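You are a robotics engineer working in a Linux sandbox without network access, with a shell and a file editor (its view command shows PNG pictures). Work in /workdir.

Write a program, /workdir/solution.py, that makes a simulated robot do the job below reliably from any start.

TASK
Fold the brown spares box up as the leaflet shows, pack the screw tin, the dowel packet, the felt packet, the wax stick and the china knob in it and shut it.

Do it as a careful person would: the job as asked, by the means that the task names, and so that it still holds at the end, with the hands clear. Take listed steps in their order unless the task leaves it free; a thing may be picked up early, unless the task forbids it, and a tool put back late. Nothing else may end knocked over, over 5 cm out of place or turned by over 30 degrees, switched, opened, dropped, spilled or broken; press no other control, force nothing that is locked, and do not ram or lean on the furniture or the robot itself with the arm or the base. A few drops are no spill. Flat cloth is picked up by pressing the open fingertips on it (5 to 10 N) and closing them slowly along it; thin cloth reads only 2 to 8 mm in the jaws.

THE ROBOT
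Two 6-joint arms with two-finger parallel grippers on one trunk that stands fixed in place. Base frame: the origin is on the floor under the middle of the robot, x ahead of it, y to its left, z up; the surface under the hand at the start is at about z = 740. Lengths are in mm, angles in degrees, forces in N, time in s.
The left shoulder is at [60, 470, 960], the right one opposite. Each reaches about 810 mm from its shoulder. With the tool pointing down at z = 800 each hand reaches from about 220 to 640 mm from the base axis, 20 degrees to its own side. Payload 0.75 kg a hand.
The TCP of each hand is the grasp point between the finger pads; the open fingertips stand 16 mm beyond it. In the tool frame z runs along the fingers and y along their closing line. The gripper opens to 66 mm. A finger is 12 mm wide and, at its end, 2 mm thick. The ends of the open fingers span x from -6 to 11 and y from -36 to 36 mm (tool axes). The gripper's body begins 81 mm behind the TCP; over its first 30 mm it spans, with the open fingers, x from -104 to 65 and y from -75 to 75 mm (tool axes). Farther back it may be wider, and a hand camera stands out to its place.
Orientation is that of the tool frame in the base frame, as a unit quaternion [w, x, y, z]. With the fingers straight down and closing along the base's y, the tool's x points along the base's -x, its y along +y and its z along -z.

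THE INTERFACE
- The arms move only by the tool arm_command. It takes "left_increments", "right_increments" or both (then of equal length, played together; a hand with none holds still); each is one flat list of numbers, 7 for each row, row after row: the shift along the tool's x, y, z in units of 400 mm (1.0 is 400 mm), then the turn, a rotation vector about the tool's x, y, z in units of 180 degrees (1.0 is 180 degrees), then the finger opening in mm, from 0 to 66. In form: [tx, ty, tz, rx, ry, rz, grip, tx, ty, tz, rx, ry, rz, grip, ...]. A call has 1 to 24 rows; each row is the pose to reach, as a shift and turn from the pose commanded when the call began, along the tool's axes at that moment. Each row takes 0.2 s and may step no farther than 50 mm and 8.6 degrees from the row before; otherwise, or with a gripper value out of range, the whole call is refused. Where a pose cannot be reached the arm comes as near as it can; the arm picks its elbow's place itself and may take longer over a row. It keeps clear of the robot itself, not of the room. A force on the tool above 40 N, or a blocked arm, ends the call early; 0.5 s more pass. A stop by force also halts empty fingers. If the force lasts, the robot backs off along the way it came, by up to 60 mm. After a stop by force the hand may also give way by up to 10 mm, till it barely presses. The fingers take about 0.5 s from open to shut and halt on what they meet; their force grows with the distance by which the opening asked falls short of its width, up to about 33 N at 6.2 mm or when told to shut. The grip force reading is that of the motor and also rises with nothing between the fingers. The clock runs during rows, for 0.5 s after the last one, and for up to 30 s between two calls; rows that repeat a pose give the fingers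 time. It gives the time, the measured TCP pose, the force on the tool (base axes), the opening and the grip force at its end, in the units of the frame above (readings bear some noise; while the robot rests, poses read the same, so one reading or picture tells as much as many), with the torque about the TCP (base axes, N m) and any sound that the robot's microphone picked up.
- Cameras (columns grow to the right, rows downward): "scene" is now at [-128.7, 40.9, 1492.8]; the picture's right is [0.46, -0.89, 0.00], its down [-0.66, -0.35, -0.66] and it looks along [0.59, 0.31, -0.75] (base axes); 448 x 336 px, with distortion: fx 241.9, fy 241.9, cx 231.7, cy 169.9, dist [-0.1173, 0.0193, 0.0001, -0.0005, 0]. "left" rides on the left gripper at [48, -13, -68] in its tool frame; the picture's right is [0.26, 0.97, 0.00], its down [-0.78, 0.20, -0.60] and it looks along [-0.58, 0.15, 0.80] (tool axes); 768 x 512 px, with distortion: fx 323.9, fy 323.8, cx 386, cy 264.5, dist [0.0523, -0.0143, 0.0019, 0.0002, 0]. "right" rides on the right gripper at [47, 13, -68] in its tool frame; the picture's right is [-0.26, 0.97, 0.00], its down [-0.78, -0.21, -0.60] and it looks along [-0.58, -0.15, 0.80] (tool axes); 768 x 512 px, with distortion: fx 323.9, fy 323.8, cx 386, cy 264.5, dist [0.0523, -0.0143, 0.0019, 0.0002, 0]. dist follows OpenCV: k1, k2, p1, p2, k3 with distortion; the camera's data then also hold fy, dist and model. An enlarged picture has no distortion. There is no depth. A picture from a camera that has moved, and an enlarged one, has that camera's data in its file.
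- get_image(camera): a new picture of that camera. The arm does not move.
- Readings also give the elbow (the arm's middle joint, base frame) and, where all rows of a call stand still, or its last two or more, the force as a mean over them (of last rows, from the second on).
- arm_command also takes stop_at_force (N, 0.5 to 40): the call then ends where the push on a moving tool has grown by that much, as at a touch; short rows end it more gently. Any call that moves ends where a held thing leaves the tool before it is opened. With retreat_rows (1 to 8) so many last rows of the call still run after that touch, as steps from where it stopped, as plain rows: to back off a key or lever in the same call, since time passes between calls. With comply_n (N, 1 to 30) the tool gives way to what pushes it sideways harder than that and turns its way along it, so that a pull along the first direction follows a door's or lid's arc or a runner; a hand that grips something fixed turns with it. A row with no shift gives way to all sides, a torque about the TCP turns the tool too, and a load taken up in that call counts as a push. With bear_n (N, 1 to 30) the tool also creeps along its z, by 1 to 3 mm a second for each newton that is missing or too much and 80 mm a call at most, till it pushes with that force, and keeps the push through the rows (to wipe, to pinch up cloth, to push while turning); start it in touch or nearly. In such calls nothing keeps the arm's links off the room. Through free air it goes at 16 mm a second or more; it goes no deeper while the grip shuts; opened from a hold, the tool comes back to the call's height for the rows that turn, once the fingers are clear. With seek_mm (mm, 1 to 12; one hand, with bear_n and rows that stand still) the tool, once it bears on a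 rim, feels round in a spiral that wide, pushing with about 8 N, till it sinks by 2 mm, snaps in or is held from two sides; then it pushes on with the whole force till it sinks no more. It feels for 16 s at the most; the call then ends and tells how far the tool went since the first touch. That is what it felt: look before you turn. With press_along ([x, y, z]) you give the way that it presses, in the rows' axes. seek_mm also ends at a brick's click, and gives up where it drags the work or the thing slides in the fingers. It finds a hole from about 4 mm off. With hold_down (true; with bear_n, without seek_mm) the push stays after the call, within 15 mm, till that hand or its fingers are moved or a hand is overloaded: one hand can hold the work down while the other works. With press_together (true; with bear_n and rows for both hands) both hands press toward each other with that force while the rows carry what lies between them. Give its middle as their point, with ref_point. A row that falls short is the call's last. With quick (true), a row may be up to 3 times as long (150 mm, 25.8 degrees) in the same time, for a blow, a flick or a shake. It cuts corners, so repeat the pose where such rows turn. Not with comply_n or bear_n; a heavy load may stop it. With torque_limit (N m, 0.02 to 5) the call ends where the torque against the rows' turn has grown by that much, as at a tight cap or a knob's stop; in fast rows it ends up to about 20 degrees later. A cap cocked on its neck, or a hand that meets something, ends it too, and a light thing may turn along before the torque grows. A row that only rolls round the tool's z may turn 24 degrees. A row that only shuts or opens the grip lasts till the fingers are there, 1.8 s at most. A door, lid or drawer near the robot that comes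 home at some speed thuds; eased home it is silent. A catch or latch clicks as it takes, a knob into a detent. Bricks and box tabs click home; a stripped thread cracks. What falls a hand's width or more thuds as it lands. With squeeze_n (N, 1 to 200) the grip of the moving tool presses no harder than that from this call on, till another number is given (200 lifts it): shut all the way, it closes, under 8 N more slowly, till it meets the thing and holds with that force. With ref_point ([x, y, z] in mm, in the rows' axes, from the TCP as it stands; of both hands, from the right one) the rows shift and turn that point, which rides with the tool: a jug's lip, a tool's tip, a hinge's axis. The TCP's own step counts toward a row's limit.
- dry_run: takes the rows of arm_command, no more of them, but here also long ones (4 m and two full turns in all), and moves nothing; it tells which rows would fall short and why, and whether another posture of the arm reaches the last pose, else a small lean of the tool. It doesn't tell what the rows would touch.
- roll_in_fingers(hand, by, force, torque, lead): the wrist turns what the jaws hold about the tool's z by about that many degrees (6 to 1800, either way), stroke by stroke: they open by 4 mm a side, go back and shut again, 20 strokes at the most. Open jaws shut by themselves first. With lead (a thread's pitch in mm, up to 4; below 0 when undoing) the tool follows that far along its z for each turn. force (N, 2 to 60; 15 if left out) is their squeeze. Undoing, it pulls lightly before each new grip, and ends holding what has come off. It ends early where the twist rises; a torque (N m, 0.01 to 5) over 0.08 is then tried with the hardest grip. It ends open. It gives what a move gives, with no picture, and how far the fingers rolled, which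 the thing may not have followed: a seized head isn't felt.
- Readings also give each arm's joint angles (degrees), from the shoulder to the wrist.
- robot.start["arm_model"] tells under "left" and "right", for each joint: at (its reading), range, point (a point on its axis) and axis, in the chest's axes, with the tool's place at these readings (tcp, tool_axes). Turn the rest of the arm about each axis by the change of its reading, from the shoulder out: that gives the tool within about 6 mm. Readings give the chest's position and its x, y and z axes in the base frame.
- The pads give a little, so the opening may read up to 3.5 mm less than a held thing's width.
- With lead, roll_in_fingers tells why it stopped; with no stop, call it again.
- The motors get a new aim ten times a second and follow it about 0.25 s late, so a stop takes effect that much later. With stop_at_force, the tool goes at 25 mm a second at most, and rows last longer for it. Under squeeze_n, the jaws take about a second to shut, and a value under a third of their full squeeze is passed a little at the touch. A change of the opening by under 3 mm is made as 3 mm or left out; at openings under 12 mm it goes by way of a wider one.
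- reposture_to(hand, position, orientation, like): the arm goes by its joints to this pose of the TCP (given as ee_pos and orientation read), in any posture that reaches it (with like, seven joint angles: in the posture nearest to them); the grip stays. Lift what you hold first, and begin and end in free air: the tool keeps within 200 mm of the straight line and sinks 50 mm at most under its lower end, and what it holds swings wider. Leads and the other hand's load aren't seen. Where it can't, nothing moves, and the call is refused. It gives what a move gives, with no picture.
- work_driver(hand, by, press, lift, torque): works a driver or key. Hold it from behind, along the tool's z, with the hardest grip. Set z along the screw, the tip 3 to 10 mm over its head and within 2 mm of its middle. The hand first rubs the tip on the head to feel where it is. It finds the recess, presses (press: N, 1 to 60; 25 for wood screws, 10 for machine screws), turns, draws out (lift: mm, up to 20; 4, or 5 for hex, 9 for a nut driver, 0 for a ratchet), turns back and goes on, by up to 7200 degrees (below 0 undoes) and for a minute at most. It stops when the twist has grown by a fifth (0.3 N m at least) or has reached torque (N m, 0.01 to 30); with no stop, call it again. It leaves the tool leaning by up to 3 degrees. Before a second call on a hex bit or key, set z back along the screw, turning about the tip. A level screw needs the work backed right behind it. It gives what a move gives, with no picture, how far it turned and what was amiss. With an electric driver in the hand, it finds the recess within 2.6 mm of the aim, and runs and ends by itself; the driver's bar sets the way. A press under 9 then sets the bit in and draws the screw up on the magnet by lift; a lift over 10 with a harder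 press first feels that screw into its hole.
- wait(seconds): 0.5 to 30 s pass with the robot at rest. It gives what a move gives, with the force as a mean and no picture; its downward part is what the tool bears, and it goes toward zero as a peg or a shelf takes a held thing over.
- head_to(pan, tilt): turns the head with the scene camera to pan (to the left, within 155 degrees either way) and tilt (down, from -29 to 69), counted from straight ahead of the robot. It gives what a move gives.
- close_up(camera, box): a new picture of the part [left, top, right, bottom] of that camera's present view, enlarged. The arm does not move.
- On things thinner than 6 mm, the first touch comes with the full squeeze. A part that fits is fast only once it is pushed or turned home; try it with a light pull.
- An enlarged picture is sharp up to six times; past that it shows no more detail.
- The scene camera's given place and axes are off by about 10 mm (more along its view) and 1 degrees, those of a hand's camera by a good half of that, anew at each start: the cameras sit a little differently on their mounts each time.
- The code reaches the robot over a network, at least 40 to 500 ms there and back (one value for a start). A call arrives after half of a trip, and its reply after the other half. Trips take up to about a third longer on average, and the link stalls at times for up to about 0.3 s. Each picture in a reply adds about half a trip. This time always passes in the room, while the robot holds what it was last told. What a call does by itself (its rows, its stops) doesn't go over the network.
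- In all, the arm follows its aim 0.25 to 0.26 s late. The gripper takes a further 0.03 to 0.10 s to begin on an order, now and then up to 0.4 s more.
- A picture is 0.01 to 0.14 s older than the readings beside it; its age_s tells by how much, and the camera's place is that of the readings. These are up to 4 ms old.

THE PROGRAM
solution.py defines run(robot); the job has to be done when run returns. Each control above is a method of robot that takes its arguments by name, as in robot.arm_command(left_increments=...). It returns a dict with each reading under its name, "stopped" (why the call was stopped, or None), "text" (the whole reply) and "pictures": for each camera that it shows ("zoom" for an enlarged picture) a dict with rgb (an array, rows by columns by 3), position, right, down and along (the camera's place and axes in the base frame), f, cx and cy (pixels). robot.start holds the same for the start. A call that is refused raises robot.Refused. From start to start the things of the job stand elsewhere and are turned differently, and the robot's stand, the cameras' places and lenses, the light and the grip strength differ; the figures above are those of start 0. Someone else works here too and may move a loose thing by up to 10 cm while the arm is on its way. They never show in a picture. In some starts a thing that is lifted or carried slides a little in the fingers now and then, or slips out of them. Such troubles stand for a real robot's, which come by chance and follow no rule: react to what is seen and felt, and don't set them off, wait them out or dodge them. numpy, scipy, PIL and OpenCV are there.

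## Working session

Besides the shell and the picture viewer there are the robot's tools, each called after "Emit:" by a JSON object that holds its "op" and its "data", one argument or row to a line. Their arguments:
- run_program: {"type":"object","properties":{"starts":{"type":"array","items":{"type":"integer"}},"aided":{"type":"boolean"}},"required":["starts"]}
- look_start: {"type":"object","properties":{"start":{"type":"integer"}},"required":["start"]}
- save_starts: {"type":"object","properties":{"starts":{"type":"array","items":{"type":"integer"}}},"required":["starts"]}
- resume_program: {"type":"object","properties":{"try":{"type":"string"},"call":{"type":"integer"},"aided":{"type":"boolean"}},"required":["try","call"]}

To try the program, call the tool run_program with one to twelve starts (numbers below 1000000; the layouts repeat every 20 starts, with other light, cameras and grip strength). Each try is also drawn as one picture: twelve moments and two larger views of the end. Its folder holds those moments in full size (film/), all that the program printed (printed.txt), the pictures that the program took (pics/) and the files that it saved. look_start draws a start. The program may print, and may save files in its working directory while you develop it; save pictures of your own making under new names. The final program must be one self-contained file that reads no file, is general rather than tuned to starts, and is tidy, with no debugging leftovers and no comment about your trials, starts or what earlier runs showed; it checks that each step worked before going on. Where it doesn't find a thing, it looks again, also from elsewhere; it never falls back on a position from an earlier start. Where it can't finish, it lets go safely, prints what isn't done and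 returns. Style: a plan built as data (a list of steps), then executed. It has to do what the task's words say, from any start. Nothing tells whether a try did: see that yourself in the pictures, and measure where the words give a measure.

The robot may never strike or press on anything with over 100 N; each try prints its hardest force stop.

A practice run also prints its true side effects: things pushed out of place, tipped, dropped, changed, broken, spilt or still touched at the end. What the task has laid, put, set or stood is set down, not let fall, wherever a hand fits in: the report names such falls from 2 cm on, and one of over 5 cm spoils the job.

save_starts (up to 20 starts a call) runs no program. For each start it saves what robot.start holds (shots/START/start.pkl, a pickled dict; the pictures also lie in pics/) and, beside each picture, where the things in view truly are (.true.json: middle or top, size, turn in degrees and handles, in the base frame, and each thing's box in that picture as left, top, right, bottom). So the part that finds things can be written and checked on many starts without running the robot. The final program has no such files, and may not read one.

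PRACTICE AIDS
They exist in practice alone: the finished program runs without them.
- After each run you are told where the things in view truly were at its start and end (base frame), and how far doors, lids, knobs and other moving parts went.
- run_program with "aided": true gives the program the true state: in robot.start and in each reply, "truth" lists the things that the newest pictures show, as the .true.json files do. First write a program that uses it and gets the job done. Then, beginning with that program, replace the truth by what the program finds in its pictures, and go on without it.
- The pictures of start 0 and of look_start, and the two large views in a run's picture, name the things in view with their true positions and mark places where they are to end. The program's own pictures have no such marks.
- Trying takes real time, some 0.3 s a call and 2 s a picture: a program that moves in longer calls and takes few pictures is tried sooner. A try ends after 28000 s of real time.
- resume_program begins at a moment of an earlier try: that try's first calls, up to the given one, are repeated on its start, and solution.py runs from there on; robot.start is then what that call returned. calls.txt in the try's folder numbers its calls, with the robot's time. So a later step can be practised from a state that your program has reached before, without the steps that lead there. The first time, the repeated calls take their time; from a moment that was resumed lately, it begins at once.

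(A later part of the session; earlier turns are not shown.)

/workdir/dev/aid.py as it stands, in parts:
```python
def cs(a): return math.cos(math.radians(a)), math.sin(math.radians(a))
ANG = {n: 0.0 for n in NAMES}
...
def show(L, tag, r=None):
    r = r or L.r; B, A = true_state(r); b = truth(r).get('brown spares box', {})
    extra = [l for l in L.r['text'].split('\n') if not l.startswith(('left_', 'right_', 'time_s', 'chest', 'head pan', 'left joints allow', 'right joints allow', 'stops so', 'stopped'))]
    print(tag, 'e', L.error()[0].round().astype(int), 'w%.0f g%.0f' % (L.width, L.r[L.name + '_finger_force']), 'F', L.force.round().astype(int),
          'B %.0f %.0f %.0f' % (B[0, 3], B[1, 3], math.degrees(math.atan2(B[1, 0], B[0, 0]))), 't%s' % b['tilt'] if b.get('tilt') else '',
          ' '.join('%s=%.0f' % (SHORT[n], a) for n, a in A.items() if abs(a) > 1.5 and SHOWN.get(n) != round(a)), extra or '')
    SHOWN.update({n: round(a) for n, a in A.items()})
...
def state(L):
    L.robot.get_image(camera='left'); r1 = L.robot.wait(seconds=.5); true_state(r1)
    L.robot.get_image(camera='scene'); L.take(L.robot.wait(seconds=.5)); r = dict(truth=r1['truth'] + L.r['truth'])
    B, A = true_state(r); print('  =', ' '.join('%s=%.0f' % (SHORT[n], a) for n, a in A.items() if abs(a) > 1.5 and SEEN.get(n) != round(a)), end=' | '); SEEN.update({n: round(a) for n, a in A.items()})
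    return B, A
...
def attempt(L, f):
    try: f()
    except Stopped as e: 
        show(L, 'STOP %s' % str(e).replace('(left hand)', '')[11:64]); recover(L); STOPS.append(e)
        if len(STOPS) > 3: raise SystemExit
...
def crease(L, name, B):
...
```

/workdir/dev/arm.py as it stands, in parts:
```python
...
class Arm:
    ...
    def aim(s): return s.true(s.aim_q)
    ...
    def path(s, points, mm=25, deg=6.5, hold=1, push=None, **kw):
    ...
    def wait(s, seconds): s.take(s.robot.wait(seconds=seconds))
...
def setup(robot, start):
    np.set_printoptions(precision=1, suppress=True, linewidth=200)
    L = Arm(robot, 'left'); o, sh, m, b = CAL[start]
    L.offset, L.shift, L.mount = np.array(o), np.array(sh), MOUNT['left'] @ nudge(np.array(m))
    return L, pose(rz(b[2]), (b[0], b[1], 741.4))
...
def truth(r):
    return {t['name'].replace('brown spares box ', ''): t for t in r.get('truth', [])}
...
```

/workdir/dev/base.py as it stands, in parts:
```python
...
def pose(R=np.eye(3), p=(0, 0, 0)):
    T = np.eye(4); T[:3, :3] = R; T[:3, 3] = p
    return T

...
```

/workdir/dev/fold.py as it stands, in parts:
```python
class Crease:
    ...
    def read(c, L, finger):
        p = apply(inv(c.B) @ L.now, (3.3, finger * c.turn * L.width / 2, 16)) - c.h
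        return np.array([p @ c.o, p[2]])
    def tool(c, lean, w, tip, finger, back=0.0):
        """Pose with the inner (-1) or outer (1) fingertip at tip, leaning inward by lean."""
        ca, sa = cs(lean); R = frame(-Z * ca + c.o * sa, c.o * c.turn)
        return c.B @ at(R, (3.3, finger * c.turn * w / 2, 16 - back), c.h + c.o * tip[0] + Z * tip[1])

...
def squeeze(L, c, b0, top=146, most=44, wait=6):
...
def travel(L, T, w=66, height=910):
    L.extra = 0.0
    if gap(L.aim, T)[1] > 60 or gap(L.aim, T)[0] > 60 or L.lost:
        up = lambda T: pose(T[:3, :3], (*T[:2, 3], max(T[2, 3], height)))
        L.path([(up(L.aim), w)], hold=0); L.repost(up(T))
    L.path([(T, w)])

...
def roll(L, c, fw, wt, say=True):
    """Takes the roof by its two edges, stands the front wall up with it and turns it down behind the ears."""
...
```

```bash
cd /workdir; cat dev/aid.py dev/fold.py dev/e1.py; cat dev/box.py
```

```text
def cs(a): return math.cos(math.radians(a)), math.sin(math.radians(a))
ANG = {n: 0.0 for n in NAMES}
def true_state(r):
    T = truth(r)
    for n, t in T.items():
        if n in ANG and 'now' in t: ANG[n] = t['now']
    PP = panel_poses(ANG); A = []; W = []
    if 'brown spares box' in T: A.append((0, 0, 0)); W.append(T['brown spares box']['centre'])
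    for n, t in T.items():
        if n in ANG and 'pivot' in t:
            par, a, way, poly = PANELS[n]; chain_ = []
            while par != 'base': chain_.append(par); par = PANELS[par][0]
            if all(p in T for p in chain_) and 'ear' not in n and 'wing' not in n:
                A.append(apply(PP[n], (a[0], 0, 0) if way[0] else (0, a[1], 0))); W.append(t['pivot'])
    A, W = np.array(A, float)[:, :2], np.array(W, float)[:, :2]
    a, w = A - A.mean(0), W - W.mean(0)
    yaw = math.degrees(math.atan2((a[:, 0] * w[:, 1] - a[:, 1] * w[:, 0]).sum(), (a * w).sum())) if len(A) > 1 else T['brown spares box']['yaw']
    R = rz(yaw); p = W.mean(0) - R[:2, :2] @ A.mean(0)
    B = pose(R, (*p, 741.5))
    for hidden, child in (('front wall', 'wall top'), ('front wall', 'inner wall'), ('back wall', 'lid')):
        if hidden not in T and child in T:
            q = apply(inv(B), T[child]['pivot']); ANG[hidden] = math.degrees(math.atan2(q[2], abs(q[1]) - 81.6))
            if child == 'inner wall': ANG[hidden] -= math.degrees(math.atan2(6.8 * cs(ANG['wall top'])[1], 55 + 6.8 * cs(ANG['wall top'])[0]))
    return B, dict(ANG)
SHORT = {n: ''.join(w[0] for w in n.split()) + ('d' if n == 'lid' else '') for n in NAMES}
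def show(L, tag, r=None):
    r = r or L.r; B, A = true_state(r); b = truth(r).get('brown spares box', {})
    extra = [l for l in L.r['text'].split('\n') if not l.startswith(('left_', 'right_', 'time_s', 'chest', 'head pan', 'left joints allow', 'right joints allow', 'stops so', 'stopped'))]
    print(tag, 'e', L.error()[0].round().astype(int), 'w%.0f g%.0f' % (L.width, L.r[L.name + '_finger_force']), 'F', L.force.round().astype(int),
          'B %.0f %.0f %.0f' % (B[0, 3], B[1, 3], math.degrees(math.atan2(B[1, 0], B[0, 0]))), 't%s' % b['tilt'] if b.get('tilt') else '',
          ' '.join('%s=%.0f' % (SHORT[n], a) for n, a in A.items() if abs(a) > 1.5 and SHOWN.get(n) != round(a)), extra or '')
    SHOWN.update({n: round(a) for n, a in A.items()})
SHOWN = {}

def state(L):
    L.robot.get_image(camera='left'); r1 = L.robot.wait(seconds=.5); true_state(r1)
    L.robot.get_image(camera='scene'); L.take(L.robot.wait(seconds=.5)); r = dict(truth=r1['truth'] + L.r['truth'])
    B, A = true_state(r); print('  =', ' '.join('%s=%.0f' % (SHORT[n], a) for n, a in A.items() if abs(a) > 1.5 and SEEN.get(n) != round(a)), end=' | '); SEEN.update({n: round(a) for n, a in A.items()})
    return B, A
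SEEN = {}
def attempt(L, f):
    try: f()
    except Stopped as e: 
        show(L, 'STOP %s' % str(e).replace('(left hand)', '')[11:64]); recover(L); STOPS.append(e)
        if len(STOPS) > 3: raise SystemExit
STOPS = []
def crease(L, name, B):
    parent, point, way, poly = PANELS[name]; poly = np.array(poly)
    length = ((poly - point) @ way).max()
    if 'wing' in name: point = (point[0], 222)
    if name == 'inner wall': length = 53.4
    if name == 'wall top': length = 60.2
    if name == 'front wall': length = 56.4 + 6.8 * cs(ANG['wall top'])[0]
    c = Crease(B, point, way, length, 1)
    if name in ('inner wall', 'wall top'): c.deepest = 45
    def poses(turn):
        c.turn = turn; return [c.tool(a, 60, (-10, 0), -1) for a in (0, 25, 50)]
    c.turn = turn_for(L, poses)
    if way[1]: c.h += 10 * inv(B)[:3, :3] @ c.tool(0, 0, (0, 0), 1)[:3, 0]
    return c
def raise_flap(L, name, top=146, goal=80, wait=6, tries=6):
    for i in range(tries):
        B, A = state(L); b = A['inner wall'] + A['wall top'] if name in ('inner wall', 'wall top') else A[name]; c = crease(L, name, B)
        if b >= goal: break
        attempt(L, lambda: lift(L, c, W=56 if name == 'inner wall' else 66) if b < 7 else squeeze(L, c, b, top, wait=wait))
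def fold_ear(L, name, goal=86, tries=2):
    for i in range(tries):
        B, A = state(L)
        if A[name] >= goal: break
        attempt(L, lambda: ear(L, B, name, A))

class Crease:
    """The upright plane across a level hinge: s runs outward from the hinge, z up."""
    def __init__(c, B, point, out, length, turn):
        c.deepest = length + 3
        c.B, c.h, c.o, c.length, c.turn = B, np.array([*point, 0.0]), np.array([*out, 0.0]), length, turn
    def on(c, b, r=None, side=1.5):
        cb, sb = cs(b)
        return (c.length if r is None else r) * np.array([cb, sb]) + side * np.array([sb, -cb])
    def shifted(c, s):
        c = copy.copy(c); c.h = c.h + s * c.o
        return c
    def read(c, L, finger):
        p = apply(inv(c.B) @ L.now, (3.3, finger * c.turn * L.width / 2, 16)) - c.h
        return np.array([p @ c.o, p[2]])
    def tool(c, lean, w, tip, finger, back=0.0):
        """Pose with the inner (-1) or outer (1) fingertip at tip, leaning inward by lean."""
        ca, sa = cs(lean); R = frame(-Z * ca + c.o * sa, c.o * c.turn)
        return c.B @ at(R, (3.3, finger * c.turn * w / 2, 16 - back), c.h + c.o * tip[0] + Z * tip[1])

def bear(L, points, force, **kw):
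    """Runs through the points pressing down, and corrects the press by what is felt on the way."""
    for i in range(0, len(points), 3):
        L.path(points[i:i + 3], hold=0, push=-Z * (force + L.extra), **kw)
        L.extra = np.clip(L.extra + .6 * (force - L.force[2]), -10, 12)

def touch(L, c, lean, W, tip, finger):
    """Sets one fingertip down lightly and tells the height at which it is read there."""
    L.path([c.tool(lean, W, (tip[0], tip[1] + 5), finger)], hold=0)
    L.path([c.tool(lean, W, (tip[0], tip[1] - 1), finger)], mm=2, push=-Z * 6, hold=2)
    return c.read(L, finger)[1]

def lift(L, c, by=42, W=66, press=16):
    n = c.length
    travel(L, c.tool(2, W, (n + 5 - W, 70), -1), W)
    zp = touch(L, c, 2, W, (n + 1 - W, 1.4), -1)
    L.path([c.tool(2, W, (n + 1 - W, 7), -1)], hold=0)
    zo = touch(L, c, -6, W, (n + 7, -1.4), 1)
    level = -math.degrees(math.asin((zp - zo) / W))
    L.path([c.tool(-6, W, (n + 7, zo + .4), 1)]); L.path([c.tool(-6, W, (n - 5, zo + .4), 1)], mm=2)
    edge, ze = c.read(L, 1); p = np.array([edge - W, zp])
    L.path([c.tool(-6, W, (edge, zo), 1), c.tool(level - .4, W, (edge, zo), 1)], deg=2, push=-Z * 8)
    L.path([(c.tool(level - .4, W - 1, p, -1), W - 6)], hold=4, squeeze_n=7, push=-Z * 14)
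    w = L.width + 1; d = w - n
    def P(a, up=0, g=None):
        ca, sa = cs(a - level); x = d * ca + math.sqrt(n * n - (d * sa) ** 2)
        return c.tool(a, g or x, p + [0, up], -1), g or x - 6
    L.path([P(level + a) for a in (1, 2, 3.5)], hold=0, push=-Z * press, squeeze_n=7)
    bear(L, [P(a) for a in np.arange(3, by + .1, 3)], press); L.wait(2); show(L, 'lifted')
    L.path([P(by * (1 - .7 * f), 8 * f, 66) for f in np.linspace(.1, 1, 6)], hold=0, squeeze_n=200)
    L.path([c.tool(0, 66, p + [0, 65], -1)])

def squeeze_plan(c, b0, d, top, most=46):
    """(angle, lean, opening) while the outer finger folds the flap toward the inner one, which stands d inside the crease."""
    p = np.array([-d, 1.5]); h = (c.on(b0) - p)[1]; out = []
    for b in np.arange(b0, top + .1, 1.0):
        v = c.on(b) - p; a = math.degrees(math.atan2(v[1], v[0]) - math.asin(min(1, h / np.linalg.norm(v))))
        if out and b > 90 + out[-1][1] - 20: a = out[-1][1] + .6
        if a > most and 90 + most - b > 42: break
        a = min(a, most); ca, sa = cs(a); cb, sb = cs(b)
        if b < 90 + a + 5: w = v @ [ca, sa] - .098 * (v @ [-sa, ca])
        else: w = ((c.on(b, 0) - p) @ [sb, -cb]) / (ca * sb - sa * cb)
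        if b > 100 and (c.on(b, side=-1.5) - p) @ [ca, sa] < -.098 * (v @ [-sa, ca]) - 1: break
        out.append((b, a, w))
    return np.array(out)

def thin(plan, deg=4, mm=3.2):
    keep = [plan[0]]
    for row in plan[1:]:
        if abs(row[1] - keep[-1][1]) >= deg or abs(row[2] - keep[-1][2]) >= mm: keep.append(row)
    return np.array(keep + [plan[-1]])

def squeeze(L, c, b0, top=146, most=44, wait=6):
    e = c.on(b0); d = 66 + .098 * e[1] - e[0]; nudge = 3 if d < c.deepest else 0; d = min(d - 1, c.deepest); p = np.array([-d, 1.5])
    plan = thin(squeeze_plan(c, b0, d, top if d > 28 else min(top, 122), most))
    c = c.shifted(-nudge); out = e[0] + nudge + 7 - 66
    travel(L, c.tool(-1, 66, (out, max(70, e[1] + 12)), -1))
    L.path([c.tool(-1, 66, (out, max(5, e[1] - 8)), -1)], mm=15, hold=0); L.path([c.tool(-1, 66, p + [0, 3.5], -1)], mm=4)
    L.path([c.tool(0, 66, p, -1)], mm=2); L.path([c.tool(0, 66, p, -1)], push=-Z * 16)
    for part, f, press in ((plan[plan[:, 0] < 100], 9, 20), (plan[plan[:, 0] >= 100], 20, 20)):
        bear(L, [(c.tool(a, w - 2, p, -1), max(0, w - 3)) for b, a, w in part], press, squeeze_n=f)
    L.wait(wait if plan[-1][0] > top - 5 else 2); show(L, 'sq%.0f' % plan[-1][0])
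    b, a, w = plan[-1]
    L.path([(c.tool(a, x, p, -1), x) for x in np.linspace(w, 66, 8)], hold=0, push=-Z * 8, squeeze_n=200)
    L.path([(c.tool(a * .3, 66, p + [0, 15], -1), 66), (c.tool(0, 66, (max(-40, p[0]), 70), -1), 66)])

def recover(L):
    for i in range(3):
        try:
            T = L.aim; back = pose(T[:3, :3], T[:3, 3] - 12 * T[:3, 2] + Z * 8)
            L.path([(back, 66), (pose(T[:3, :3], back[:3, 3] - 50 * T[:3, 2] + 40 * Z), 66)], mm=8, squeeze_n=200); return
        except Stopped as e: print('again', e)

def ear_plan(B, name, A, top=150, lean=2):
    side, (_, v0), (_, sv), poly = PANELS[name]; su = np.sign(poly[0][0]); e0 = A[name]; turn = -su * sv
    H = np.array([su * 96.4, v0]); S = inv(B @ panel_poses(A)[side])
    polar = lambda r, e: H + r * np.array([-su * cs(e)[1], sv * cs(e)[0]])
    room = min(1, (64.5 - 53 * max(0, cs(A[side])[0])) / 70); gamma = min(e0 + min(50, math.degrees(math.asin(room))), 105); P = polar(70, gamma); out = []
    for phi in np.arange(e0 - 40, 170, 2.0):
        o = polar(np.interp(phi - gamma, (10, 50), (46, 44)), phi) - P; w = np.linalg.norm(o); tilt = np.interp(phi, (52, 80), (14, 0))
        if w > 66 and phi > gamma: break
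        if w > 67.5: continue
        w = min(w, 66); R = Crease(np.eye(4), P, unit(o), 0, turn).tool(lean, w, (0, 0), -1)[:3, :3] @ ry(tilt)
        T = B @ at(R, (-1.7, -turn * w / 2, 16), (*P, 1.5))
        F = apply(S @ T, np.concatenate([finger_corners(w, turn, d)[4:] for d in range(2, 66, 3)]))
        r = np.hypot(F[:, 2], F[:, 1] - v0); e = np.degrees(np.arctan2(F[:, 2], sv * (F[:, 1] - v0)) + 1.4 / r)
        ok = in_polygon(poly, np.column_stack([F[:, 0], v0 + sv * r])); k = np.argmax(np.where(ok, e, -99))
        out.append((T, w, e[k], abs(F[k, 0]) - 96.4, r[k]))
        if e[k] >= top: break
    return turn, out

def ear(L, B, name, A, top=148, wait=5, press=22):
    turn, plan = ear_plan(B, name, A, top)
    plan = plan[:([L.reaches(r[0], 6) for r in plan] + [False]).index(False)]
    keep = [plan[0]]
    for row in plan[1:]:
        if abs(row[1] - keep[-1][1]) >= 3.1 or gap(row[0], keep[-1][0])[1] > 5: keep.append(row)
    keep.append(plan[-1]); T, w = plan[0][:2]; o = T[:3, 1] * turn * [1, 1, 0]
    mv = lambda T, d: pose(T[:3, :3], T[:3, 3] + d)
    travel(L, mv(T, Z * 70 + o * 9), w)
    L.path([mv(T, Z * 40 + o * 9), mv(T, Z * 8)], mm=10, hold=0); L.path([T], mm=3)
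    L.path([T], push=-Z * press)
    for i in range(0, len(keep), 6):
        bear(L, [r[:2] for r in keep[i:i + 6]], press)
    L.wait(wait); show(L, 'ear%.0f' % plan[-1][2])
    back = [r[:2] for r in keep[::-1] if r[2] > .6 * plan[-1][2] - 15]
    L.path(back, push=-Z * 8, hold=0)
    L.path([mv(back[-1][0], Z * 75)])

def travel(L, T, w=66, height=910):
    L.extra = 0.0
    if gap(L.aim, T)[1] > 60 or gap(L.aim, T)[0] > 60 or L.lost:
        up = lambda T: pose(T[:3, :3], (*T[:2, 3], max(T[2, 3], height)))
        L.path([(up(L.aim), w)], hold=0); L.repost(up(T))
    L.path([(T, w)])

def turn_for(L, poses):
    """The way round of the hand that keeps the wrist farthest from its limits."""
    def room(turn):
        qs = [L.joints(T) for T in poses(turn)]
        return -999 if any(q is None for q in qs) else min(np.minimum(q - Q_LOW, Q_HIGH - q)[[3, 5]].min() for q in qs)
    return max((1, -1), key=room)

def roll(L, c, fw, wt, say=True):
    """Takes the roof by its two edges, stands the front wall up with it and turns it down behind the ears."""
    V = lambda a: np.array(cs(a))
    def T(fw, wt, iw, a, slide=0, w=None, over=8, inner=None):
        C = 55 * V(fw) + 1.4 * V(fw - 90) - [slide, 0]; E = 55 * V(fw) + 6.8 * V(fw + wt) + 53.4 * V(fw + wt + iw) - [slide, 0]
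        span = (C - E) @ V(a); down = V(a - 90)
        depth = max(C @ down, E @ down) + over
        return c.tool(a, 0, V(a) * ((C + E) @ V(a)) / 2 + down * depth, 1), (span - 8 if w is None else w)
    def go(points, tag, push=0, **kw):
        for again in range(3):
            try: L.path(points, mm=4, deg=4, hold=0, push=-Z * push, **kw); break
            except Stopped as e:
                print(L.r['stopped'][:40]); points = points[-1:]
                if 'held' not in str(e): raise
        if say: show(L, tag)
    a = fw + wt - 180
    travel(L, T(fw, wt, 0, a + 27, w=66, over=-50)[0]); L.path([T(fw, wt, 0, a + 27, w=66)], mm=8)
    go([T(fw, wt, 0, a + k, w=66) for k in (20, 13, 6, 0)], 'in')
    go([T(fw, wt, 0, a)] * 5, 'grip', squeeze_n=10)
    go([T(f, t, 0, f + t - 180) for f, t in zip(np.linspace(fw, 72, 6), np.linspace(wt, 98, 6))], 'turned')
    go([T(80, 90, 0, -10, 4)], 'up', 6); go([T(91, 84, 0, -5, 10)], 'up', 6)
    go([T(91, 92, 0, 3, 10)], 'flat', 6)
    for iw in (15, 30, 45): go([T(91, 92, iw - k, 3 + (iw - k) * .9, 10) for k in (10, 5, 0)], 'iw%d' % iw, 6)
    def Q(iw, a, z):
        E = 55 * V(91) + 6.8 * V(183) + 53.4 * V(183 + iw) - [10, 0]
        s = E[0] + (E[1] - z) * math.tan(math.radians(a)) if z < E[1] else E[0] + (z - E[1]) * -math.tan(math.radians(iw - 87)) - 1.4
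        w = max(9, (np.array([-9.6, 55]) - [s, z]) @ V(a)); return c.tool(a, w, (s, z), -1), max(0, w - 8)
    go([Q(45 + k * 2, 42 - k * 10.5, 10) for k in range(5)], 'upright', squeeze_n=10)
    for iw in (65, 75, 87): go([Q(iw - k, 0, 10) for k in (6, 3, 0)], 'iw%d' % iw, squeeze_n=200)
    L.wait(1); show(L, 'held'); go([(L.aim, 40)], 'open'); L.path([pose(L.aim[:3, :3], L.aim[:3, 3] + 90 * Z)])
def run(robot):
    L,B=setup(robot,1); L.lost=True; ANG['front wall']=62
    B,A=state(L); c=crease(L,'front wall',B); attempt(L,lambda:roll(L,c,A['front wall'],A['wall top']+A['inner wall']))
    state(L)

CARD = 2.8
TABLE = 740.0
def mirrored(half):
    return half + [(-u, v) for u, v in reversed(half)]
def flip(poly, su, sv):
    return [(su * u, sv * v) for u, v in poly]
EAR = [(99.3, 78.2), (149.9, 78.2), (149.9, 118), (140.5, 138.4), (99.3, 138.4)]
WING = [(92.3, 143), (97.5, 143), (110.5, 150.5), (122, 163), (131.5, 178), (139.3, 194.5), (139.3, 265.2), (94, 283), (92.3, 283)]
SIDE_WALL = [(96.4, -78.2), (151.7, -78.2), (151.7, 78.2), (96.4, 78.2)]
# name: parent, a point of the hinge, the way the panel points from it when flat, outline in the flat blank
PANELS = {
    'base': (None, None, None, mirrored([(96.4, -81.6), (96.4, 81.6)])),
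    'left side': ('base', (-96.4, 0), (-1, 0), flip(SIDE_WALL, -1, 1)),
    'right side': ('base', (96.4, 0), (1, 0), SIDE_WALL),
    'left front ear': ('left side', (0, -78.2), (0, -1), flip(EAR, -1, -1)),
    'right front ear': ('right side', (0, -78.2), (0, -1), flip(EAR, 1, -1)),
    'left back ear': ('left side', (0, 78.2), (0, 1), flip(EAR, -1, 1)),
    'right back ear': ('right side', (0, 78.2), (0, 1), EAR),
    'front wall': ('base', (0, -81.6), (0, -1), mirrored([(96.4, -81.6), (96.4, -136.6)])),
    'wall top': ('front wall', (0, -136.6), (0, -1), mirrored([(93.8, -136.6), (93.8, -143.4)])),
    'inner wall': ('wall top', (0, -143.4), (0, -1), mirrored([(93.8, -143.4), (91, -196.8), (71.2, -196.8), (69.7, -199.8), (36.6, -199.8), (35, -196.8)])),
    'back wall': ('base', (0, 81.6), (0, 1), mirrored([(96.4, 81.6), (96.4, 136.4)])),
    'lid': ('back wall', (0, 136.4), (0, 1), mirrored([(92.3, 136.4), (92.3, 290)])),
    'left lid wing': ('lid', (-92.3, 0), (-1, 0), flip(WING, -1, 1)),
    'right lid wing': ('lid', (92.3, 0), (1, 0), WING),
    'lid flap': ('lid', (0, 290), (0, 1), mirrored([(87.6, 290), (75.8, 337)])),
}
NAMES = list(PANELS)

def panel_poses(angles):
    """Where each panel's flat coordinates go in the box's frame."""
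    T = {'base': np.eye(4)}
    for name in NAMES[1:]:
        parent, at, way, _ = PANELS[name]
        a = angles.get(name, 0.0)
        R = ry(-way[0] * a) if way[0] else rx(way[1] * a); p = np.array([*at, 0.0])
        T[name] = T[parent] @ pose(R, p - R @ p)
    return T

def outline_samples(step=4.0):
    """Points on the cut edges: panel, edge number, place, direction and outward normal."""
    rows = []; edge = 0
    polys = {n: np.array(PANELS[n][3], np.float32) for n in NAMES}
    for k, name in enumerate(NAMES):
        poly = polys[name]
        for a, b in zip(poly, np.roll(poly, -1, 0)):
            length = np.linalg.norm(b - a); d = (b - a) / length; n = np.array([d[1], -d[0]])
            if cv2.pointPolygonTest(poly, tuple(map(float, (a + b) / 2 + 0.3 * n)), False) > 0: n = -n
            count = int(round(length / step)); edge += 1
            for f in (np.arange(count) + 0.5) / max(count, 1):
                p = a + (b - a) * f
                near = [o for o in NAMES if o != name and cv2.pointPolygonTest(polys[o], tuple(map(float, p + 0.5 * n)), False) > 0]
                if not near: rows.append((k, edge, *p, *d, *n))
    return np.array(rows)
OUTLINE = outline_samples()

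def in_polygon(poly, P):
    a = np.asarray(poly, float); b = np.roll(a, -1, 0); x, y = P[:, :1], P[:, 1:2]
    cross = ((a[:, 1] > y) != (b[:, 1] > y)) & (x < a[:, 0] + (y - a[:, 1]) * (b[:, 0] - a[:, 0]) / (b[:, 1] - a[:, 1] + 1e-9))
    return cross.sum(1) % 2 == 1

def depth_along(T, rays):
    """For rays from the camera: the multiple of each ray at which it first meets a panel, and that panel."""
    best = np.full(len(rays), np.inf); which = np.full(len(rays), -1)
    for k, name in enumerate(NAMES):
        I = inv(T[name]); o = I[:3, 3]; d = rays @ I[:3, :3].T
        s = -o[2] / (d[:, 2] + 1e-9)
        hit = (s > 0) & (s < best) & in_polygon(PANELS[name][3], o[:2] + s[:, None] * d[:, :2])
        best[hit] = s[hit]; which[hit] = k
    return best, which

def finger_mask(pic, mount, width):
    mask = np.zeros((pic.h, pic.w), np.uint8); I = inv(mount)
    for sign in (-1, 1):
        for C in (finger_corners(width, sign, 55), np.array([[x, sign * (width / 2 + y), z] for x, z in ((22, -36), (30, -48), (-24, -40), (-28, -60), (26, -58)) for y in (4, 27)])):
            P = apply(I, np.concatenate([C + (C[j] - C) * f for j in range(len(C)) for f in (0, .25, .5)]))
            P = P[P[:, 2] > 8]
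            cv2.fillConvexPoly(mask, cv2.convexHull(np.clip(pic.project(P), -2000, 2000).astype(np.int32)), 1)
    dark = cv2.morphologyEx((pic.rgb.max(2) < 75).astype(np.uint8), cv2.MORPH_OPEN, np.ones((5, 5), np.uint8))
    return cv2.dilate(mask | dark, np.ones((9, 9), np.uint8))
```

View /workdir/v/leaf.png

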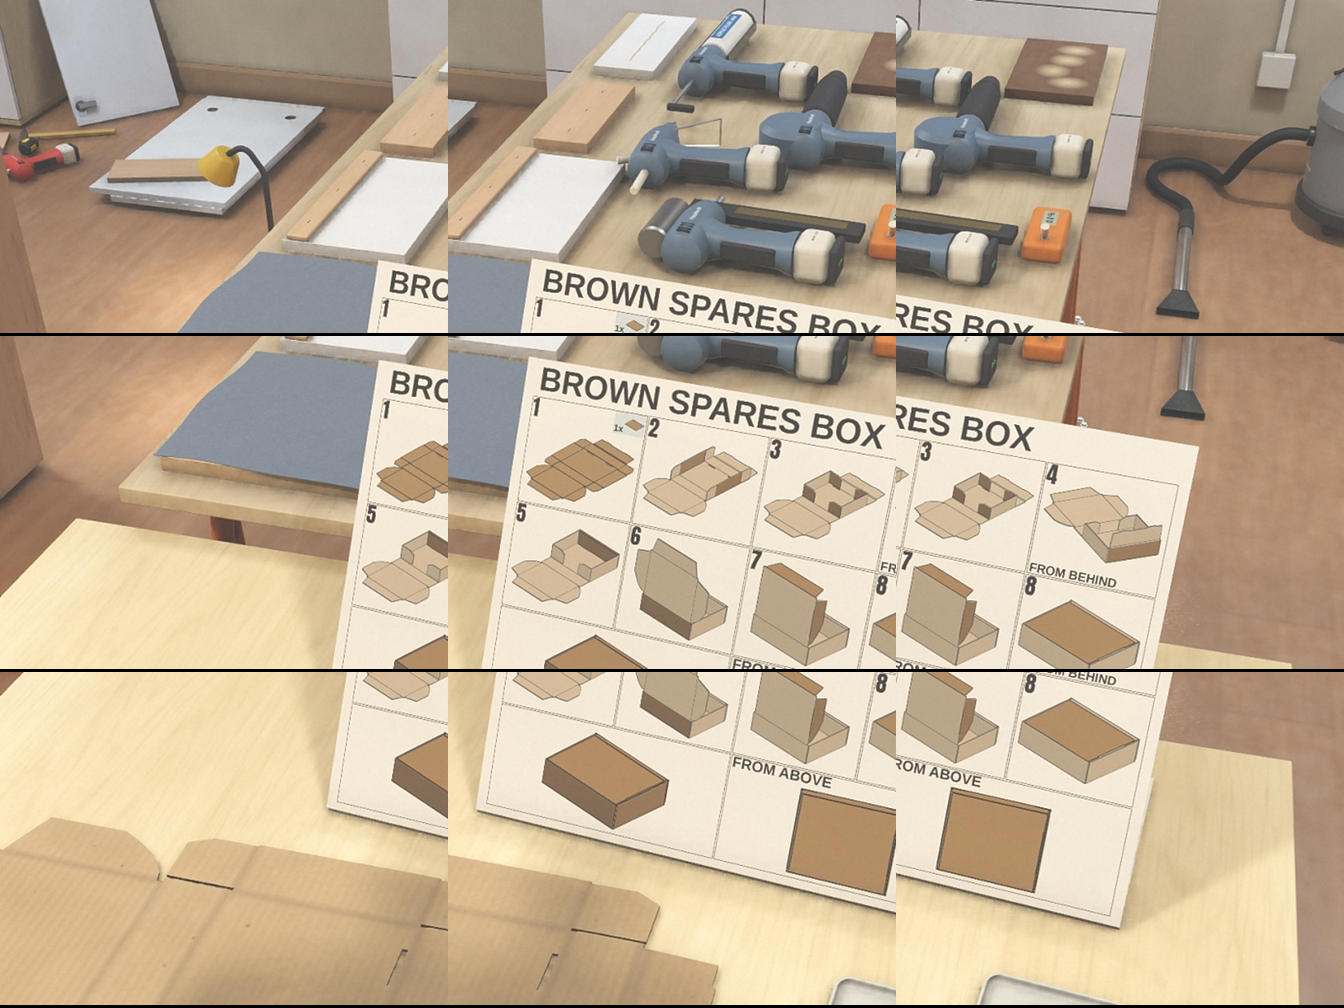

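```bash
cd /workdir; cat calls.sh; ls runs | tail -20; for r in 056 057 058 059; do echo == $r; cat runs/${r}_start1/printed.txt | cut -c1-220; done; ./calls.sh runs/058_start1 | tail -15
```

```text
#!/bin/bash
# numbers of the calls just before each look of a run
cd /workdir; d=${1:-$(ls -d runs/* | sort | tail -1)}; echo $d; awk '/get_image/{n++; if(n%2) printf "%d ", $1-1}' $d/calls.txt; echo
046_start1
047_start1
048_start1
049_start1
050_start1
051_start1
052_start1
053_start1
054_start1
055_start1
056_start1
057_start1
058_start1
059_start1
060_start1
061_start1
062_start1
063_start1
064_start1
065_start1
== 056
  = ls=77 rs=79 lfe=83 lbe=85 rbe=80 fw=50 iw=84 | [-21.  59.] e [ 3 -2  7] w38 g1 F [ 3 -2  1] B 475 473 -10  ls=84 rs=84 lfe=87 lbe=85 rbe=80 fw=75 wt=3 iw=105 
[-10.  59.] e [ 2 -1  2] w28 g1 F [ 0  0 -1] B 474 482 -10  fw=74 iw=106 
[ 5. 60.] e [ 2 -1  2] w19 g0 F [ 3 -1  1] B 476 490 -10  lfe=86 fw=66 
[12. 58.] e [ 1 -1  4] w16 g0 F [-2 -1 13] B 476 493 -10 t1 lfe=85 fw=61 iw=108 
[26. 52.] e [ 2 -3  3] w0 g1 F [-1 -2  6] B 477 495 -10  rs=85 lfe=83 fw=45 wt=4 iw=112 
[28. 51.] e [ 2 -3  3] w0 g2 F [ 1 -3  6] B 477 496 -10  fw=42 iw=113 
[45. 35.] e [ -7   0 -11] w0 g1 F [ 1 -1  4] B 477 515 -12  fw=19 iw=116 
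[49. 31.] e [ -8   1 -11] w0 g1 F [ 1 -1  3] B 477 519 -13  fw=14 iw=115 
[60. 24.] e [ -9   2 -12] w0 g1 F [ 0 -1  2] B 480 531 -13  fw=20 iw=93 
[62. 17.] e [ -9   2 -12] w0 g1 F [0 0 2] B 480 533 -13  fw=25 iw=88 
[67.  6.] e [-10   2 -12] w0 g2 F [ 1 -1  2] B 481 538 -13  lfe=82 
[69.  6.] e [ -8   0 -12] w30 g0 F [ 0  0 -1] B 485 562 -13  fw=27 iw=86 
== 057
  = ls=77 rs=79 lfe=83 lbe=85 rbe=80 fw=50 iw=84 | [ 6. 63.] e [ 0 -2  2] w0 g17 F [-2 -1  7] B 468 451 -10  ls=77 rs=79 lfe=84 lbe=85 rbe=80 fw=52 wt=2 iw=105 
[-9. 62.] e [ 1 -1  5] w0 g17 F [ 0  0 10] B 468 451 -10  ls=79 rs=80 lfe=105 fw=66 
[-25.  59.] e [1 0 5] w0 g17 F [-1  0  9] B 468 451 -10  ls=88 rs=87 lfe=130 fw=79 wt=3 
[-38.  55.] e [ 1 -2  5] w0 g17 F [ 0 -1  9] B 468 451 -10  ls=92 rs=88 lfe=137 fw=84 
[-51.  47.] e [1 1 2] w0 g17 F [ 1 -1  2] B 468 451 -10  ls=89 rs=87 lfe=87 fw=52 wt=2 iw=102 
[-56.  43.] e [0 0 0] w0 g17 F [ 1 -1  2] B 468 451 -10  lfe=86 fw=49 iw=87 
[-60.  38.] e [-4 -1 -5] w0 g17 F [ 2 -1  1] B 468 451 -10  fw=47 iw=86 
[-62.  31.] e [ -7  -2 -11] w0 g17 F [ 1 -1  1] B 468 451 -10   
[-63.  23.] e [-10  -2 -16] w0 g17 F [ 2 -1  2] B 468 451 -10  fw=45 iw=88 
held e [-11  -2 -17] w0 g17 F [1 0 1] B 468 451 -10  iw=90 
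[-68.  91.] e [0 1 0] w0 g17 F [-1  1 -2] B 468 451 -10  iw=86 
  = ls=89 rs=87 lfe=86 rfe=83 fw=44 iw=86 | 
== 058
  = ls=76 rs=79 lbe=85 rbe=80 | lifted e [-2 -3 -1] w58 g2 F [-2 -5 14] B 464 426 -9  ls=76 rs=79 lfe=82 rfe=80 lbe=85 rbe=80 wt=33 iw=14 
  = lfe=82 rfe=80 wt=13 | sq60 e [ 0 -1  1] w60 g6 F [-1 -4 21] B 465 432 -9  wt=47 
  = wt=23 | sq74 e [ 0 -2  1] w56 g3 F [-1 -4 20] B 466 434 -9  wt=63 iw=12 
  = wt=33 | sq122 e [-2 -2  0] w17 g0 F [-2 -5 21] B 466 440 -9  wt=114 iw=9 
  = wt=64 | sq150 e [-1  0  0] w19 g0 F [-2 -3 22] B 467 445 -9  ls=77 lfe=92 rfe=92 wt=150 iw=7 
  = ls=77 lfe=83 wt=88 | STOP row 2 : the held thing left the tool; the commanded p e [0 0 0] w56 g0 F [0 1 6] B 468 453 -10  lfe=82 rfe=80 fw=32 wt=96 
  = lfe=82 fw=19 wt=89 | sq72 e [-1 -1  1] w55 g3 F [ 0 -5 21] B 469 457 -10  lfe=94 rfe=90 fw=72 wt=82 
  = lfe=83 fw=38 wt=83 | STOP row 3 : the held thing left the tool; the commanded p e [0 0 0] w30 g1 F [-2  0  5] B 470 471 -10  ls=68 rs=68 lfe=150 rfe=150 lbe=84 fw=105 wt=68 
  = ls=72 rs=70 lfe=87 rfe=86 lbe=84 fw=55 wt=72 | sq114 e [-2 -5  0] w29 g0 F [-1 -6 22] B 477 492 -12  ls=56 rs=56 lfe=140 rfe=139 fw=109 wt=54 iw=-2 
  = lfe=89 rfe=89 fw=62 | 
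== 059
  = ls=72 rs=70 lfe=89 rfe=89 lbe=84 rbe=80 fw=62 wt=72 | sq95 e [-1  1  0] w60 g10 F [-8  1 20] B 481 495 -12  ls=92 rs=70 lfe=89 rfe=89 lbe=84 rbe=80 fw=62 wt=72 
  = ls=89 | sq95 e [-1 -1  1] w60 g9 F [10 -1 19] B 478 495 -12  ls=89 rs=92 
  = rs=87 fw=61 | [-57.  67.] e [ 3 -1  4] w50 g0 F [ 1 -2  7] B 405 456 -32  rs=88 lfe=92 rfe=95 fw=46 wt=111 iw=3 
[-69.  59.] e [1 0 1] w44 g0 F [ 3 -1 -1] B 403 457 -33  rs=87 lfe=89 rfe=89 fw=50 wt=89 iw=2 
[-81.  55.] e [0 0 0] w37 g0 F [ 3 -1 -1] B 403 457 -33   
[-94.  52.] e [-1  1 -1] w37 g0 F [ 0 -1  0] B 403 457 -33   
[-97.  50.] e [-1  0  0] w34 g0 F [0 0 1] B 403 457 -33   
[-98.  42.] e [-2  0 -2] w34 g0 F [0 0 0] B 403 457 -33   
[-94.  38.] e [1 0 0] w28 g0 F [-3  0  0] B 403 457 -33   
[-89.  32.] e [1 0 0] w21 g0 F [-3  0  1] B 403 457 -33   
[-83.  26.] e [1 0 0] w15 g0 F [-3  0  1] B 403 457 -33   
[-76.  19.] e [ 0  0 -1] w10 g0 F [-1  0  0] B 403 457 -33   
[-72.  16.] e [0 0 0] w6 g0 F [1 0 2] B 403 457 -33   
[-73.  14.] e [0 0 0] w0 g17 F [-3  0  1] B 403 457 -33   
[-85.  15.] e [ 0 -1 -1] w30 g0 F [ 2  0 -1] B 403 457 -33   
runs/058_start1
0 25 41 58 75 91 117 134 154 168 188 211 232 255 259 282 301 324 349 365 381 399 417 438 456 471 489 
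```

```bash
cd /workdir; cat > dev/e1.py <<'E'
def run(robot):
    L,B=setup(robot,1); L.lost=True; ANG['front wall']=62
    w0=L.wait
    def w(s):
        if s>20:
            for i in range(4): w0(30); show(L,'w')
        else: w0(s)
    L.wait=w
    B,A=state(L); c=crease(L,'front wall',B); attempt(L,lambda:squeeze(L,c,A['front wall'],100,wait=30))
    state(L)
E
./b.sh base.py kin.py vis.py box.py arm.py aid.py fold.py e1.py
```

```text
(no output)
```

Emit:
{"op": "resume_program", "data": {
  "try": "059_start1",
  "call": 521,
  "aided": true
}}

```text
start 1: the program ran to its end; ended at 982 s after 24 calls; force stops 0; side effects: none; picture: runs/066_start1/film.png
truly, at the start (base frame, mm): brown spares box middle [451.0, 396.0, 741.0], turned 6.0 degrees; screw tin middle [453.0, 96.0, 753.0], turned -96.0 degrees; brown spares box inside top [451.0, 397.0, 743.0], turned 6.0 degrees; dowel packet middle [359.0, 80.0, 753.0], turned -90.0 degrees; felt packet middle [442.0, 12.0, 752.0], turned -104.0 degrees; wax stick middle [347.0, -35.0, 752.0], turned -101.0 degrees; china knob middle [437.0, -66.0, 756.0], turned -96.0 degrees; flat grey tray middle [399.0, 18.0, 745.0], turned -96.0 degrees; brown spares box inner wall middle [469.0, 226.0, 741.0], turned to -0.0 degrees (shut 90.0, open 0.0); brown spares box left front ear middle [339.0, 276.0, 741.0], turned to -0.0 degrees (shut 90.0, open 0.0); brown spares box wall top middle [466.0, 256.0, 741.0], turned to -0.0 degrees (shut 90.0, open 0.0); brown spares box left side middle [328.0, 383.0, 741.0], turned to 0.0 degrees (shut 90.0, open 0.0); brown spares box front wall middle [463.0, 287.0, 741.0], turned to -0.0 degrees (shut 90.0, open 0.0); brown spares box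 left back ear middle [317.0, 490.0, 741.0], turned to 0.0 degrees (shut 90.0, open 0.0)
truly, at the end (base frame, mm): brown spares box middle [479.0, 501.0, 742.0], turned -12.0 degrees; screw tin middle [453.0, 96.0, 753.0], turned -96.0 degrees; brown spares box inside top [480.0, 503.0, 743.0], turned -12.0 degrees; dowel packet middle [359.0, 80.0, 753.0], turned -90.0 degrees; felt packet middle [442.0, 12.0, 752.0], turned -104.0 degrees; wax stick middle [347.0, -35.0, 752.0], turned -101.0 degrees; china knob middle [437.0, -66.0, 756.0], turned -96.0 degrees; brown spares box inner wall middle [461.0, 419.0, 815.0], turned to -0.8 degrees (shut 90.0, open 0.0); brown spares box wall top middle [457.0, 399.0, 793.0], turned to 71.8 degrees (shut 90.0, open 0.0); brown spares box front wall middle [459.0, 409.0, 766.0], turned to 62.3 degrees (shut 90.0, open 0.0); brown spares box left front ear middle [390.0, 440.0, 775.0], turned to 89.4 degrees (shut 90.0, open 0.0); brown spares box left side middle [379.0, 523.0, 768.0], turned to 77.0 degrees (shut 90.0, open 0.0); brown spares box right side middle [579.0, 479.0, 769.0], turned to 78.7 degrees (shut 90.0, open 0.0); brown spares box left back ear middle [424.0, 596.0, 775.0], turned to 84.2 degrees (shut 90.0, open 0.0); brown spares box right back ear middle [569.0, 567.0, 774.0], turned to 79.5 degrees (shut 90.0, open 0.0); brown spares box back wall middle [503.0, 608.0, 741.0], turned to -0.0 degrees (shut 90.0, open 0.0)
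truly, parts that move: brown spares box inner wall turns from 90 (shut) to 0 (open) degrees: -0 at the start, -1.3 to -0 on the way, -0.8 at the end; brown spares box left front ear turns from 90 (shut) to 0 (open) degrees: -0 at the start, -0 to 127.2 on the way, 89.4 at the end; brown spares box wall top turns from 90 (shut) to 0 (open) degrees: -0 at the start, -0 to 75.7 on the way, 71.8 at the end; brown spares box left side turns from 90 (shut) to 0 (open) degrees: 0 at the start, 0 to 89.2 on the way, 77 at the end; brown spares box front wall turns from 90 (shut) to 0 (open) degrees: -0 at the start, -0 to 96.1 on the way, 62.3 at the end; brown spares box left back ear turns from 90 (shut) to 0 (open) degrees: 0 at the start, 0 to 84.2 on the way, 84.2 at the end; brown spares box right side turns from 90 (shut) to 0 (open) degrees: 87 at the start, 78.7 to 87.1 on the way, 78.7 at the end; brown spares box right back ear turns from 90 (shut) to 0 (open) degrees: 79.5 at the start, 79.5 to 79.5 on the way, 79.5 at the end
  = ls=89 rs=87 lfe=89 lbe=84 rbe=80 fw=61 wt=72 | w e [-1 -3  1] w52 g10 F [-3 -7 24] B 479 499 -12  ls=88 rs=87 lfe=115 lbe=84 rbe=80 fw=91 wt=75 
w e [-1 -3  1] w51 g9 F [-2 -6 24] B 479 499 -12  ls=87 rs=86 lfe=119 
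w e [-1 -2  1] w50 g8 F [ 0 -4 18] B 479 500 -12  ls=83 rs=84 lfe=121 fw=93 
w e [-1 -2  0] w45 g3 F [-1 -3 20] B 479 500 -12  ls=77 rs=79 lfe=127 fw=96 wt=69 
sq99 e [-1 -2  0] w45 g3 F [-1 -3 20] B 479 500 -12   
  = ls=77 rs=79 fw=62 |
```

```bash
cd /workdir; python - <<'E'
s=open('dev/fold.py').read()
s=s[:s.index('def roll(')]
s+='''def roll(L, c, fw, wt, say=True, x0=4, W=46, V0=8):
    """Stands the front wall up by its top and turns the inner wall down behind the ears."""
    V = lambda a: np.array(cs(a))
    def spot(fw, th, x): return 55 * V(fw) + x * V(th) + 1.4 * V(th - 90)
    def go(points, tag, push=0, **kw):
        for again in range(3):
            try: L.path(points, mm=3, deg=3, hold=0, push=-Z * push, **kw); break
            except Stopped as e:
                print(L.r['stopped'][:40]); points = points[-1:]
                if 'held' not in str(e): raise
        if say: print(c.read(L, 1).round(), end=' '); show(L, tag)
    p = spot(fw, fw + wt, x0 + W)
    travel(L, c.tool(-10, W, p + [8, 20], -1), W); L.path([c.tool(-10, W, p + [2, 3], -1)], mm=5)
    go([c.tool(-10, W, spot(f, th, x0 + W), -1) for f, th in zip(np.linspace(fw, 72, 6), np.linspace(fw + wt, 163, 6))], 'tip')
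    o = spot(72, 163, x0)
    go([c.tool(-18, W, o + [0, 1], 1)], 'corner')
    go([c.tool(-19, W, spot(f, 163, x0) - [(f - 72) * .3, 0], 1) for f in (73, 76)], 'press', V0)
    go([c.tool(-19, W, spot(f, 163, x0) - [(f - 72) * .5, 0], 1) for f in (80, 84)], 'drag', V0)
    o = spot(90, 180, x0) - [11, 0]
    go([c.tool(-19, W, o, 1)], 'drag', V0)
    for a in (0, 15, 30, 45): go([c.tool(a, W, o, 1)], 'lean%d' % a, V0 + 4)
    p = o - W * V(45)
    go([c.tool(a, w, p, -1) for a, w in ((40, 52), (30, 52), (15, 50), (0, 48))], 'upright')
    L.path([(L.aim, 48)])
    for w in (36, 26, 16, 8): go([(c.tool(0, w, (o[0] + x0 + 1.4, p[1] - 4), 1), w - 2 if w > 8 else 0)] * 3, 'w%d' % w)
    L.wait(1); show(L, 'held'); go([(L.aim, 40)], 'open'); L.path([pose(L.aim[:3, :3], L.aim[:3, 3] + 90 * Z)])
'''
s=s.replace("go([c.tool(a, w, p, -1) for a, w in","go([(c.tool(a, w, p, -1), w) for a, w in")
open('dev/fold.py','w').write(s)
E
cat > dev/e1.py <<'E'
def run(robot):
    L,B=setup(robot,1); L.lost=True; ANG['front wall']=62
    B,A=state(L); c=crease(L,'front wall',B); attempt(L,lambda:roll(L,c,A['front wall'],A['wall top']+A['inner wall']))
    state(L)
E
./b.sh base.py kin.py vis.py box.py arm.py aid.py fold.py e1.py
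```

```text
(no output)
```

Emit:
{"op": "resume_program", "data": {
  "try": "059_start1",
  "call": 521,
  "aided": true
}}

```text
start 1: the program ran to its end; ended at 866 s after 22 calls; force stops 1, the hardest at 40 N; side effects: none; picture: runs/067_start1/film.png
truly, at the start (base frame, mm): brown spares box middle [451.0, 396.0, 741.0], turned 6.0 degrees; screw tin middle [453.0, 96.0, 753.0], turned -96.0 degrees; brown spares box inside top [451.0, 397.0, 743.0], turned 6.0 degrees; dowel packet middle [359.0, 80.0, 753.0], turned -90.0 degrees; felt packet middle [442.0, 12.0, 752.0], turned -104.0 degrees; wax stick middle [347.0, -35.0, 752.0], turned -101.0 degrees; china knob middle [437.0, -66.0, 756.0], turned -96.0 degrees; flat grey tray middle [399.0, 18.0, 745.0], turned -96.0 degrees; brown spares box inner wall middle [469.0, 226.0, 741.0], turned to -0.0 degrees (shut 90.0, open 0.0); brown spares box left front ear middle [339.0, 276.0, 741.0], turned to -0.0 degrees (shut 90.0, open 0.0); brown spares box wall top middle [466.0, 256.0, 741.0], turned to -0.0 degrees (shut 90.0, open 0.0); brown spares box left side middle [328.0, 383.0, 741.0], turned to 0.0 degrees (shut 90.0, open 0.0); brown spares box front wall middle [463.0, 287.0, 741.0], turned to -0.0 degrees (shut 90.0, open 0.0); brown spares box left back ear middle [317.0, 490.0, 741.0], turned to 0.0 degrees (shut 90.0, open 0.0)
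truly, at the end (base frame, mm): brown spares box middle [482.0, 511.0, 742.0], turned -12.0 degrees; screw tin middle [453.0, 96.0, 753.0], turned -96.0 degrees; brown spares box inside top [483.0, 513.0, 743.0], turned -12.0 degrees; dowel packet middle [359.0, 80.0, 753.0], turned -90.0 degrees; felt packet middle [442.0, 12.0, 752.0], turned -104.0 degrees; wax stick middle [347.0, -35.0, 752.0], turned -101.0 degrees; china knob middle [437.0, -66.0, 756.0], turned -96.0 degrees; brown spares box inner wall middle [466.0, 437.0, 804.0], turned to 19.8 degrees (shut 90.0, open 0.0); brown spares box wall top middle [460.0, 409.0, 793.0], turned to 77.4 degrees (shut 90.0, open 0.0); brown spares box left side middle [388.0, 532.0, 769.0], turned to 89.3 degrees (shut 90.0, open 0.0); brown spares box left front ear middle [400.0, 449.0, 769.0], turned to 89.4 degrees (shut 90.0, open 0.0); brown spares box front wall middle [462.0, 419.0, 766.0], turned to 62.5 degrees (shut 90.0, open 0.0); brown spares box right front ear middle [533.0, 420.0, 771.0], turned to 89.3 degrees (shut 90.0, open 0.0); brown spares box left back ear middle [434.0, 605.0, 769.0], turned to 84.2 degrees (shut 90.0, open 0.0); brown spares box right side middle [578.0, 490.0, 769.0], turned to 87.0 degrees (shut 90.0, open 0.0); brown spares box right back ear middle [568.0, 578.0, 770.0], turned to 79.5 degrees (shut 90.0, open 0.0)
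truly, parts that move: brown spares box inner wall turns from 90 (shut) to 0 (open) degrees: -0 at the start, -2.3 to 39.7 on the way, 19.8 at the end; brown spares box left front ear turns from 90 (shut) to 0 (open) degrees: -0 at the start, -0 to 100.4 on the way, 89.4 at the end; brown spares box wall top turns from 90 (shut) to 0 (open) degrees: -0 at the start, -0 to 102.4 on the way, 77.4 at the end; brown spares box left side turns from 90 (shut) to 0 (open) degrees: 0 at the start, 0 to 91.3 on the way, 89.3 at the end; brown spares box front wall turns from 90 (shut) to 0 (open) degrees: -0 at the start, -0 to 79.9 on the way, 62.5 at the end; brown spares box left back ear turns from 90 (shut) to 0 (open) degrees: 0 at the start, 0 to 84.2 on the way, 84.2 at the end; brown spares box right side turns from 90 (shut) to 0 (open) degrees: 87 at the start, 87 to 92 on the way, 87 at the end; brown spares box right back ear turns from 90 (shut) to 0 (open) degrees: 79.5 at the start, 79.5 to 79.5 on the way, 79.5 at the end
  = ls=89 rs=87 lfe=89 lbe=84 rbe=80 fw=61 wt=72 | [14. 61.] tip e [1 0 1] w46 g0 F [0 0 2] B 477 495 -12  ls=89 rs=87 lfe=89 lbe=84 rbe=80 fw=68 wt=94 
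[13. 56.] corner e [-1  0  0] w46 g0 F [0 0 0] B 477 495 -12  fw=66 
[13. 54.] press e [-3 -4 -2] w46 g0 F [ 1 -3  6] B 477 496 -12  fw=65 wt=99 
[ 3. 55.] drag e [-2 -6 -2] w46 g0 F [-1 -6 13] B 478 498 -12  ls=90 rs=89 lfe=94 fw=73 wt=102 iw=-2 
[-6. 55.] drag e [-2 -8 -1] w46 g0 F [ 0 -6 15] B 480 507 -12   
[-12.  56.] lean0 e [-2 -3  0] w46 g0 F [ 0 -3 11] B 480 509 -12  rs=90 lfe=97 fw=76 wt=95 iw=9 
[-17.  62.] lean15 e [-1  2  6] w44 g0 F [-7  0 22] B 480 509 -12  ls=91 rs=92 lfe=100 fw=79 wt=87 iw=21 
[-23.  70.] lean30 e [ 0  6 15] w43 g0 F [-12   3  33] B 480 509 -12  ls=90 lfe=90 wt=82 iw=28 
stopped in row 5 (left hand): the force 
STOP row 5 : the force on the tool passed its limit at 40  e [0 0 0] w44 g0 F [0 1 7] B 481 509 -12  ls=89 lfe=89 fw=80 wt=73 iw=40 
  = rfe=89 fw=62 wt=77 iw=20 |
```

```bash
cd /workdir; tail -24 runs/067_start1/calls.txt | cut -c1-100; cat zm.sh; cat > dev/e1.py <<'E'
def run(robot):
    L,B=setup(robot,1)
    for k,r in enumerate([robot.get_image(camera='left'), robot.close_up(camera='scene', box=[150,90,250,165])]):
        print({n:(t.get('now'),t.get('pivot')) for n,t in truth(r).items() if 'now' in t})
E
./b.sh base.py kin.py vis.py box.py arm.py aid.py fold.py e1.py
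```

```text
520 831.9 s arm_command
521 833.8 s arm_command
522 833.9 s get_image
523 835.1 s wait
524 835.3 s get_image
525 836.5 s wait
526 838.2 s arm_command
527 839.9 s reposture_to
528 841.4 s arm_command
529 843.0 s arm_command
530 846.9 s arm_command
531 848.2 s arm_command
532 849.5 s arm_command
533 851.1 s arm_command
534 852.6 s arm_command
535 854.6 s arm_command
536 856.3 s arm_command
537 858.0 s arm_command
538 859.5 s arm_command
539 863.2 s arm_command
540 863.3 s get_image
541 864.5 s wait
542 864.7 s get_image
543 865.9 s wait
#!/bin/bash
# montage of the zooms of the newest (or given) run
cd /workdir; d=${3:-$(ls -d runs/* | sort | tail -1)}; python3 mont.py v/m.png ${1:-3} ${2:-420} $(ls $d/pics/*zoom.png) && echo $d $(ls $d/pics/*zoom.png | wc -l)
```

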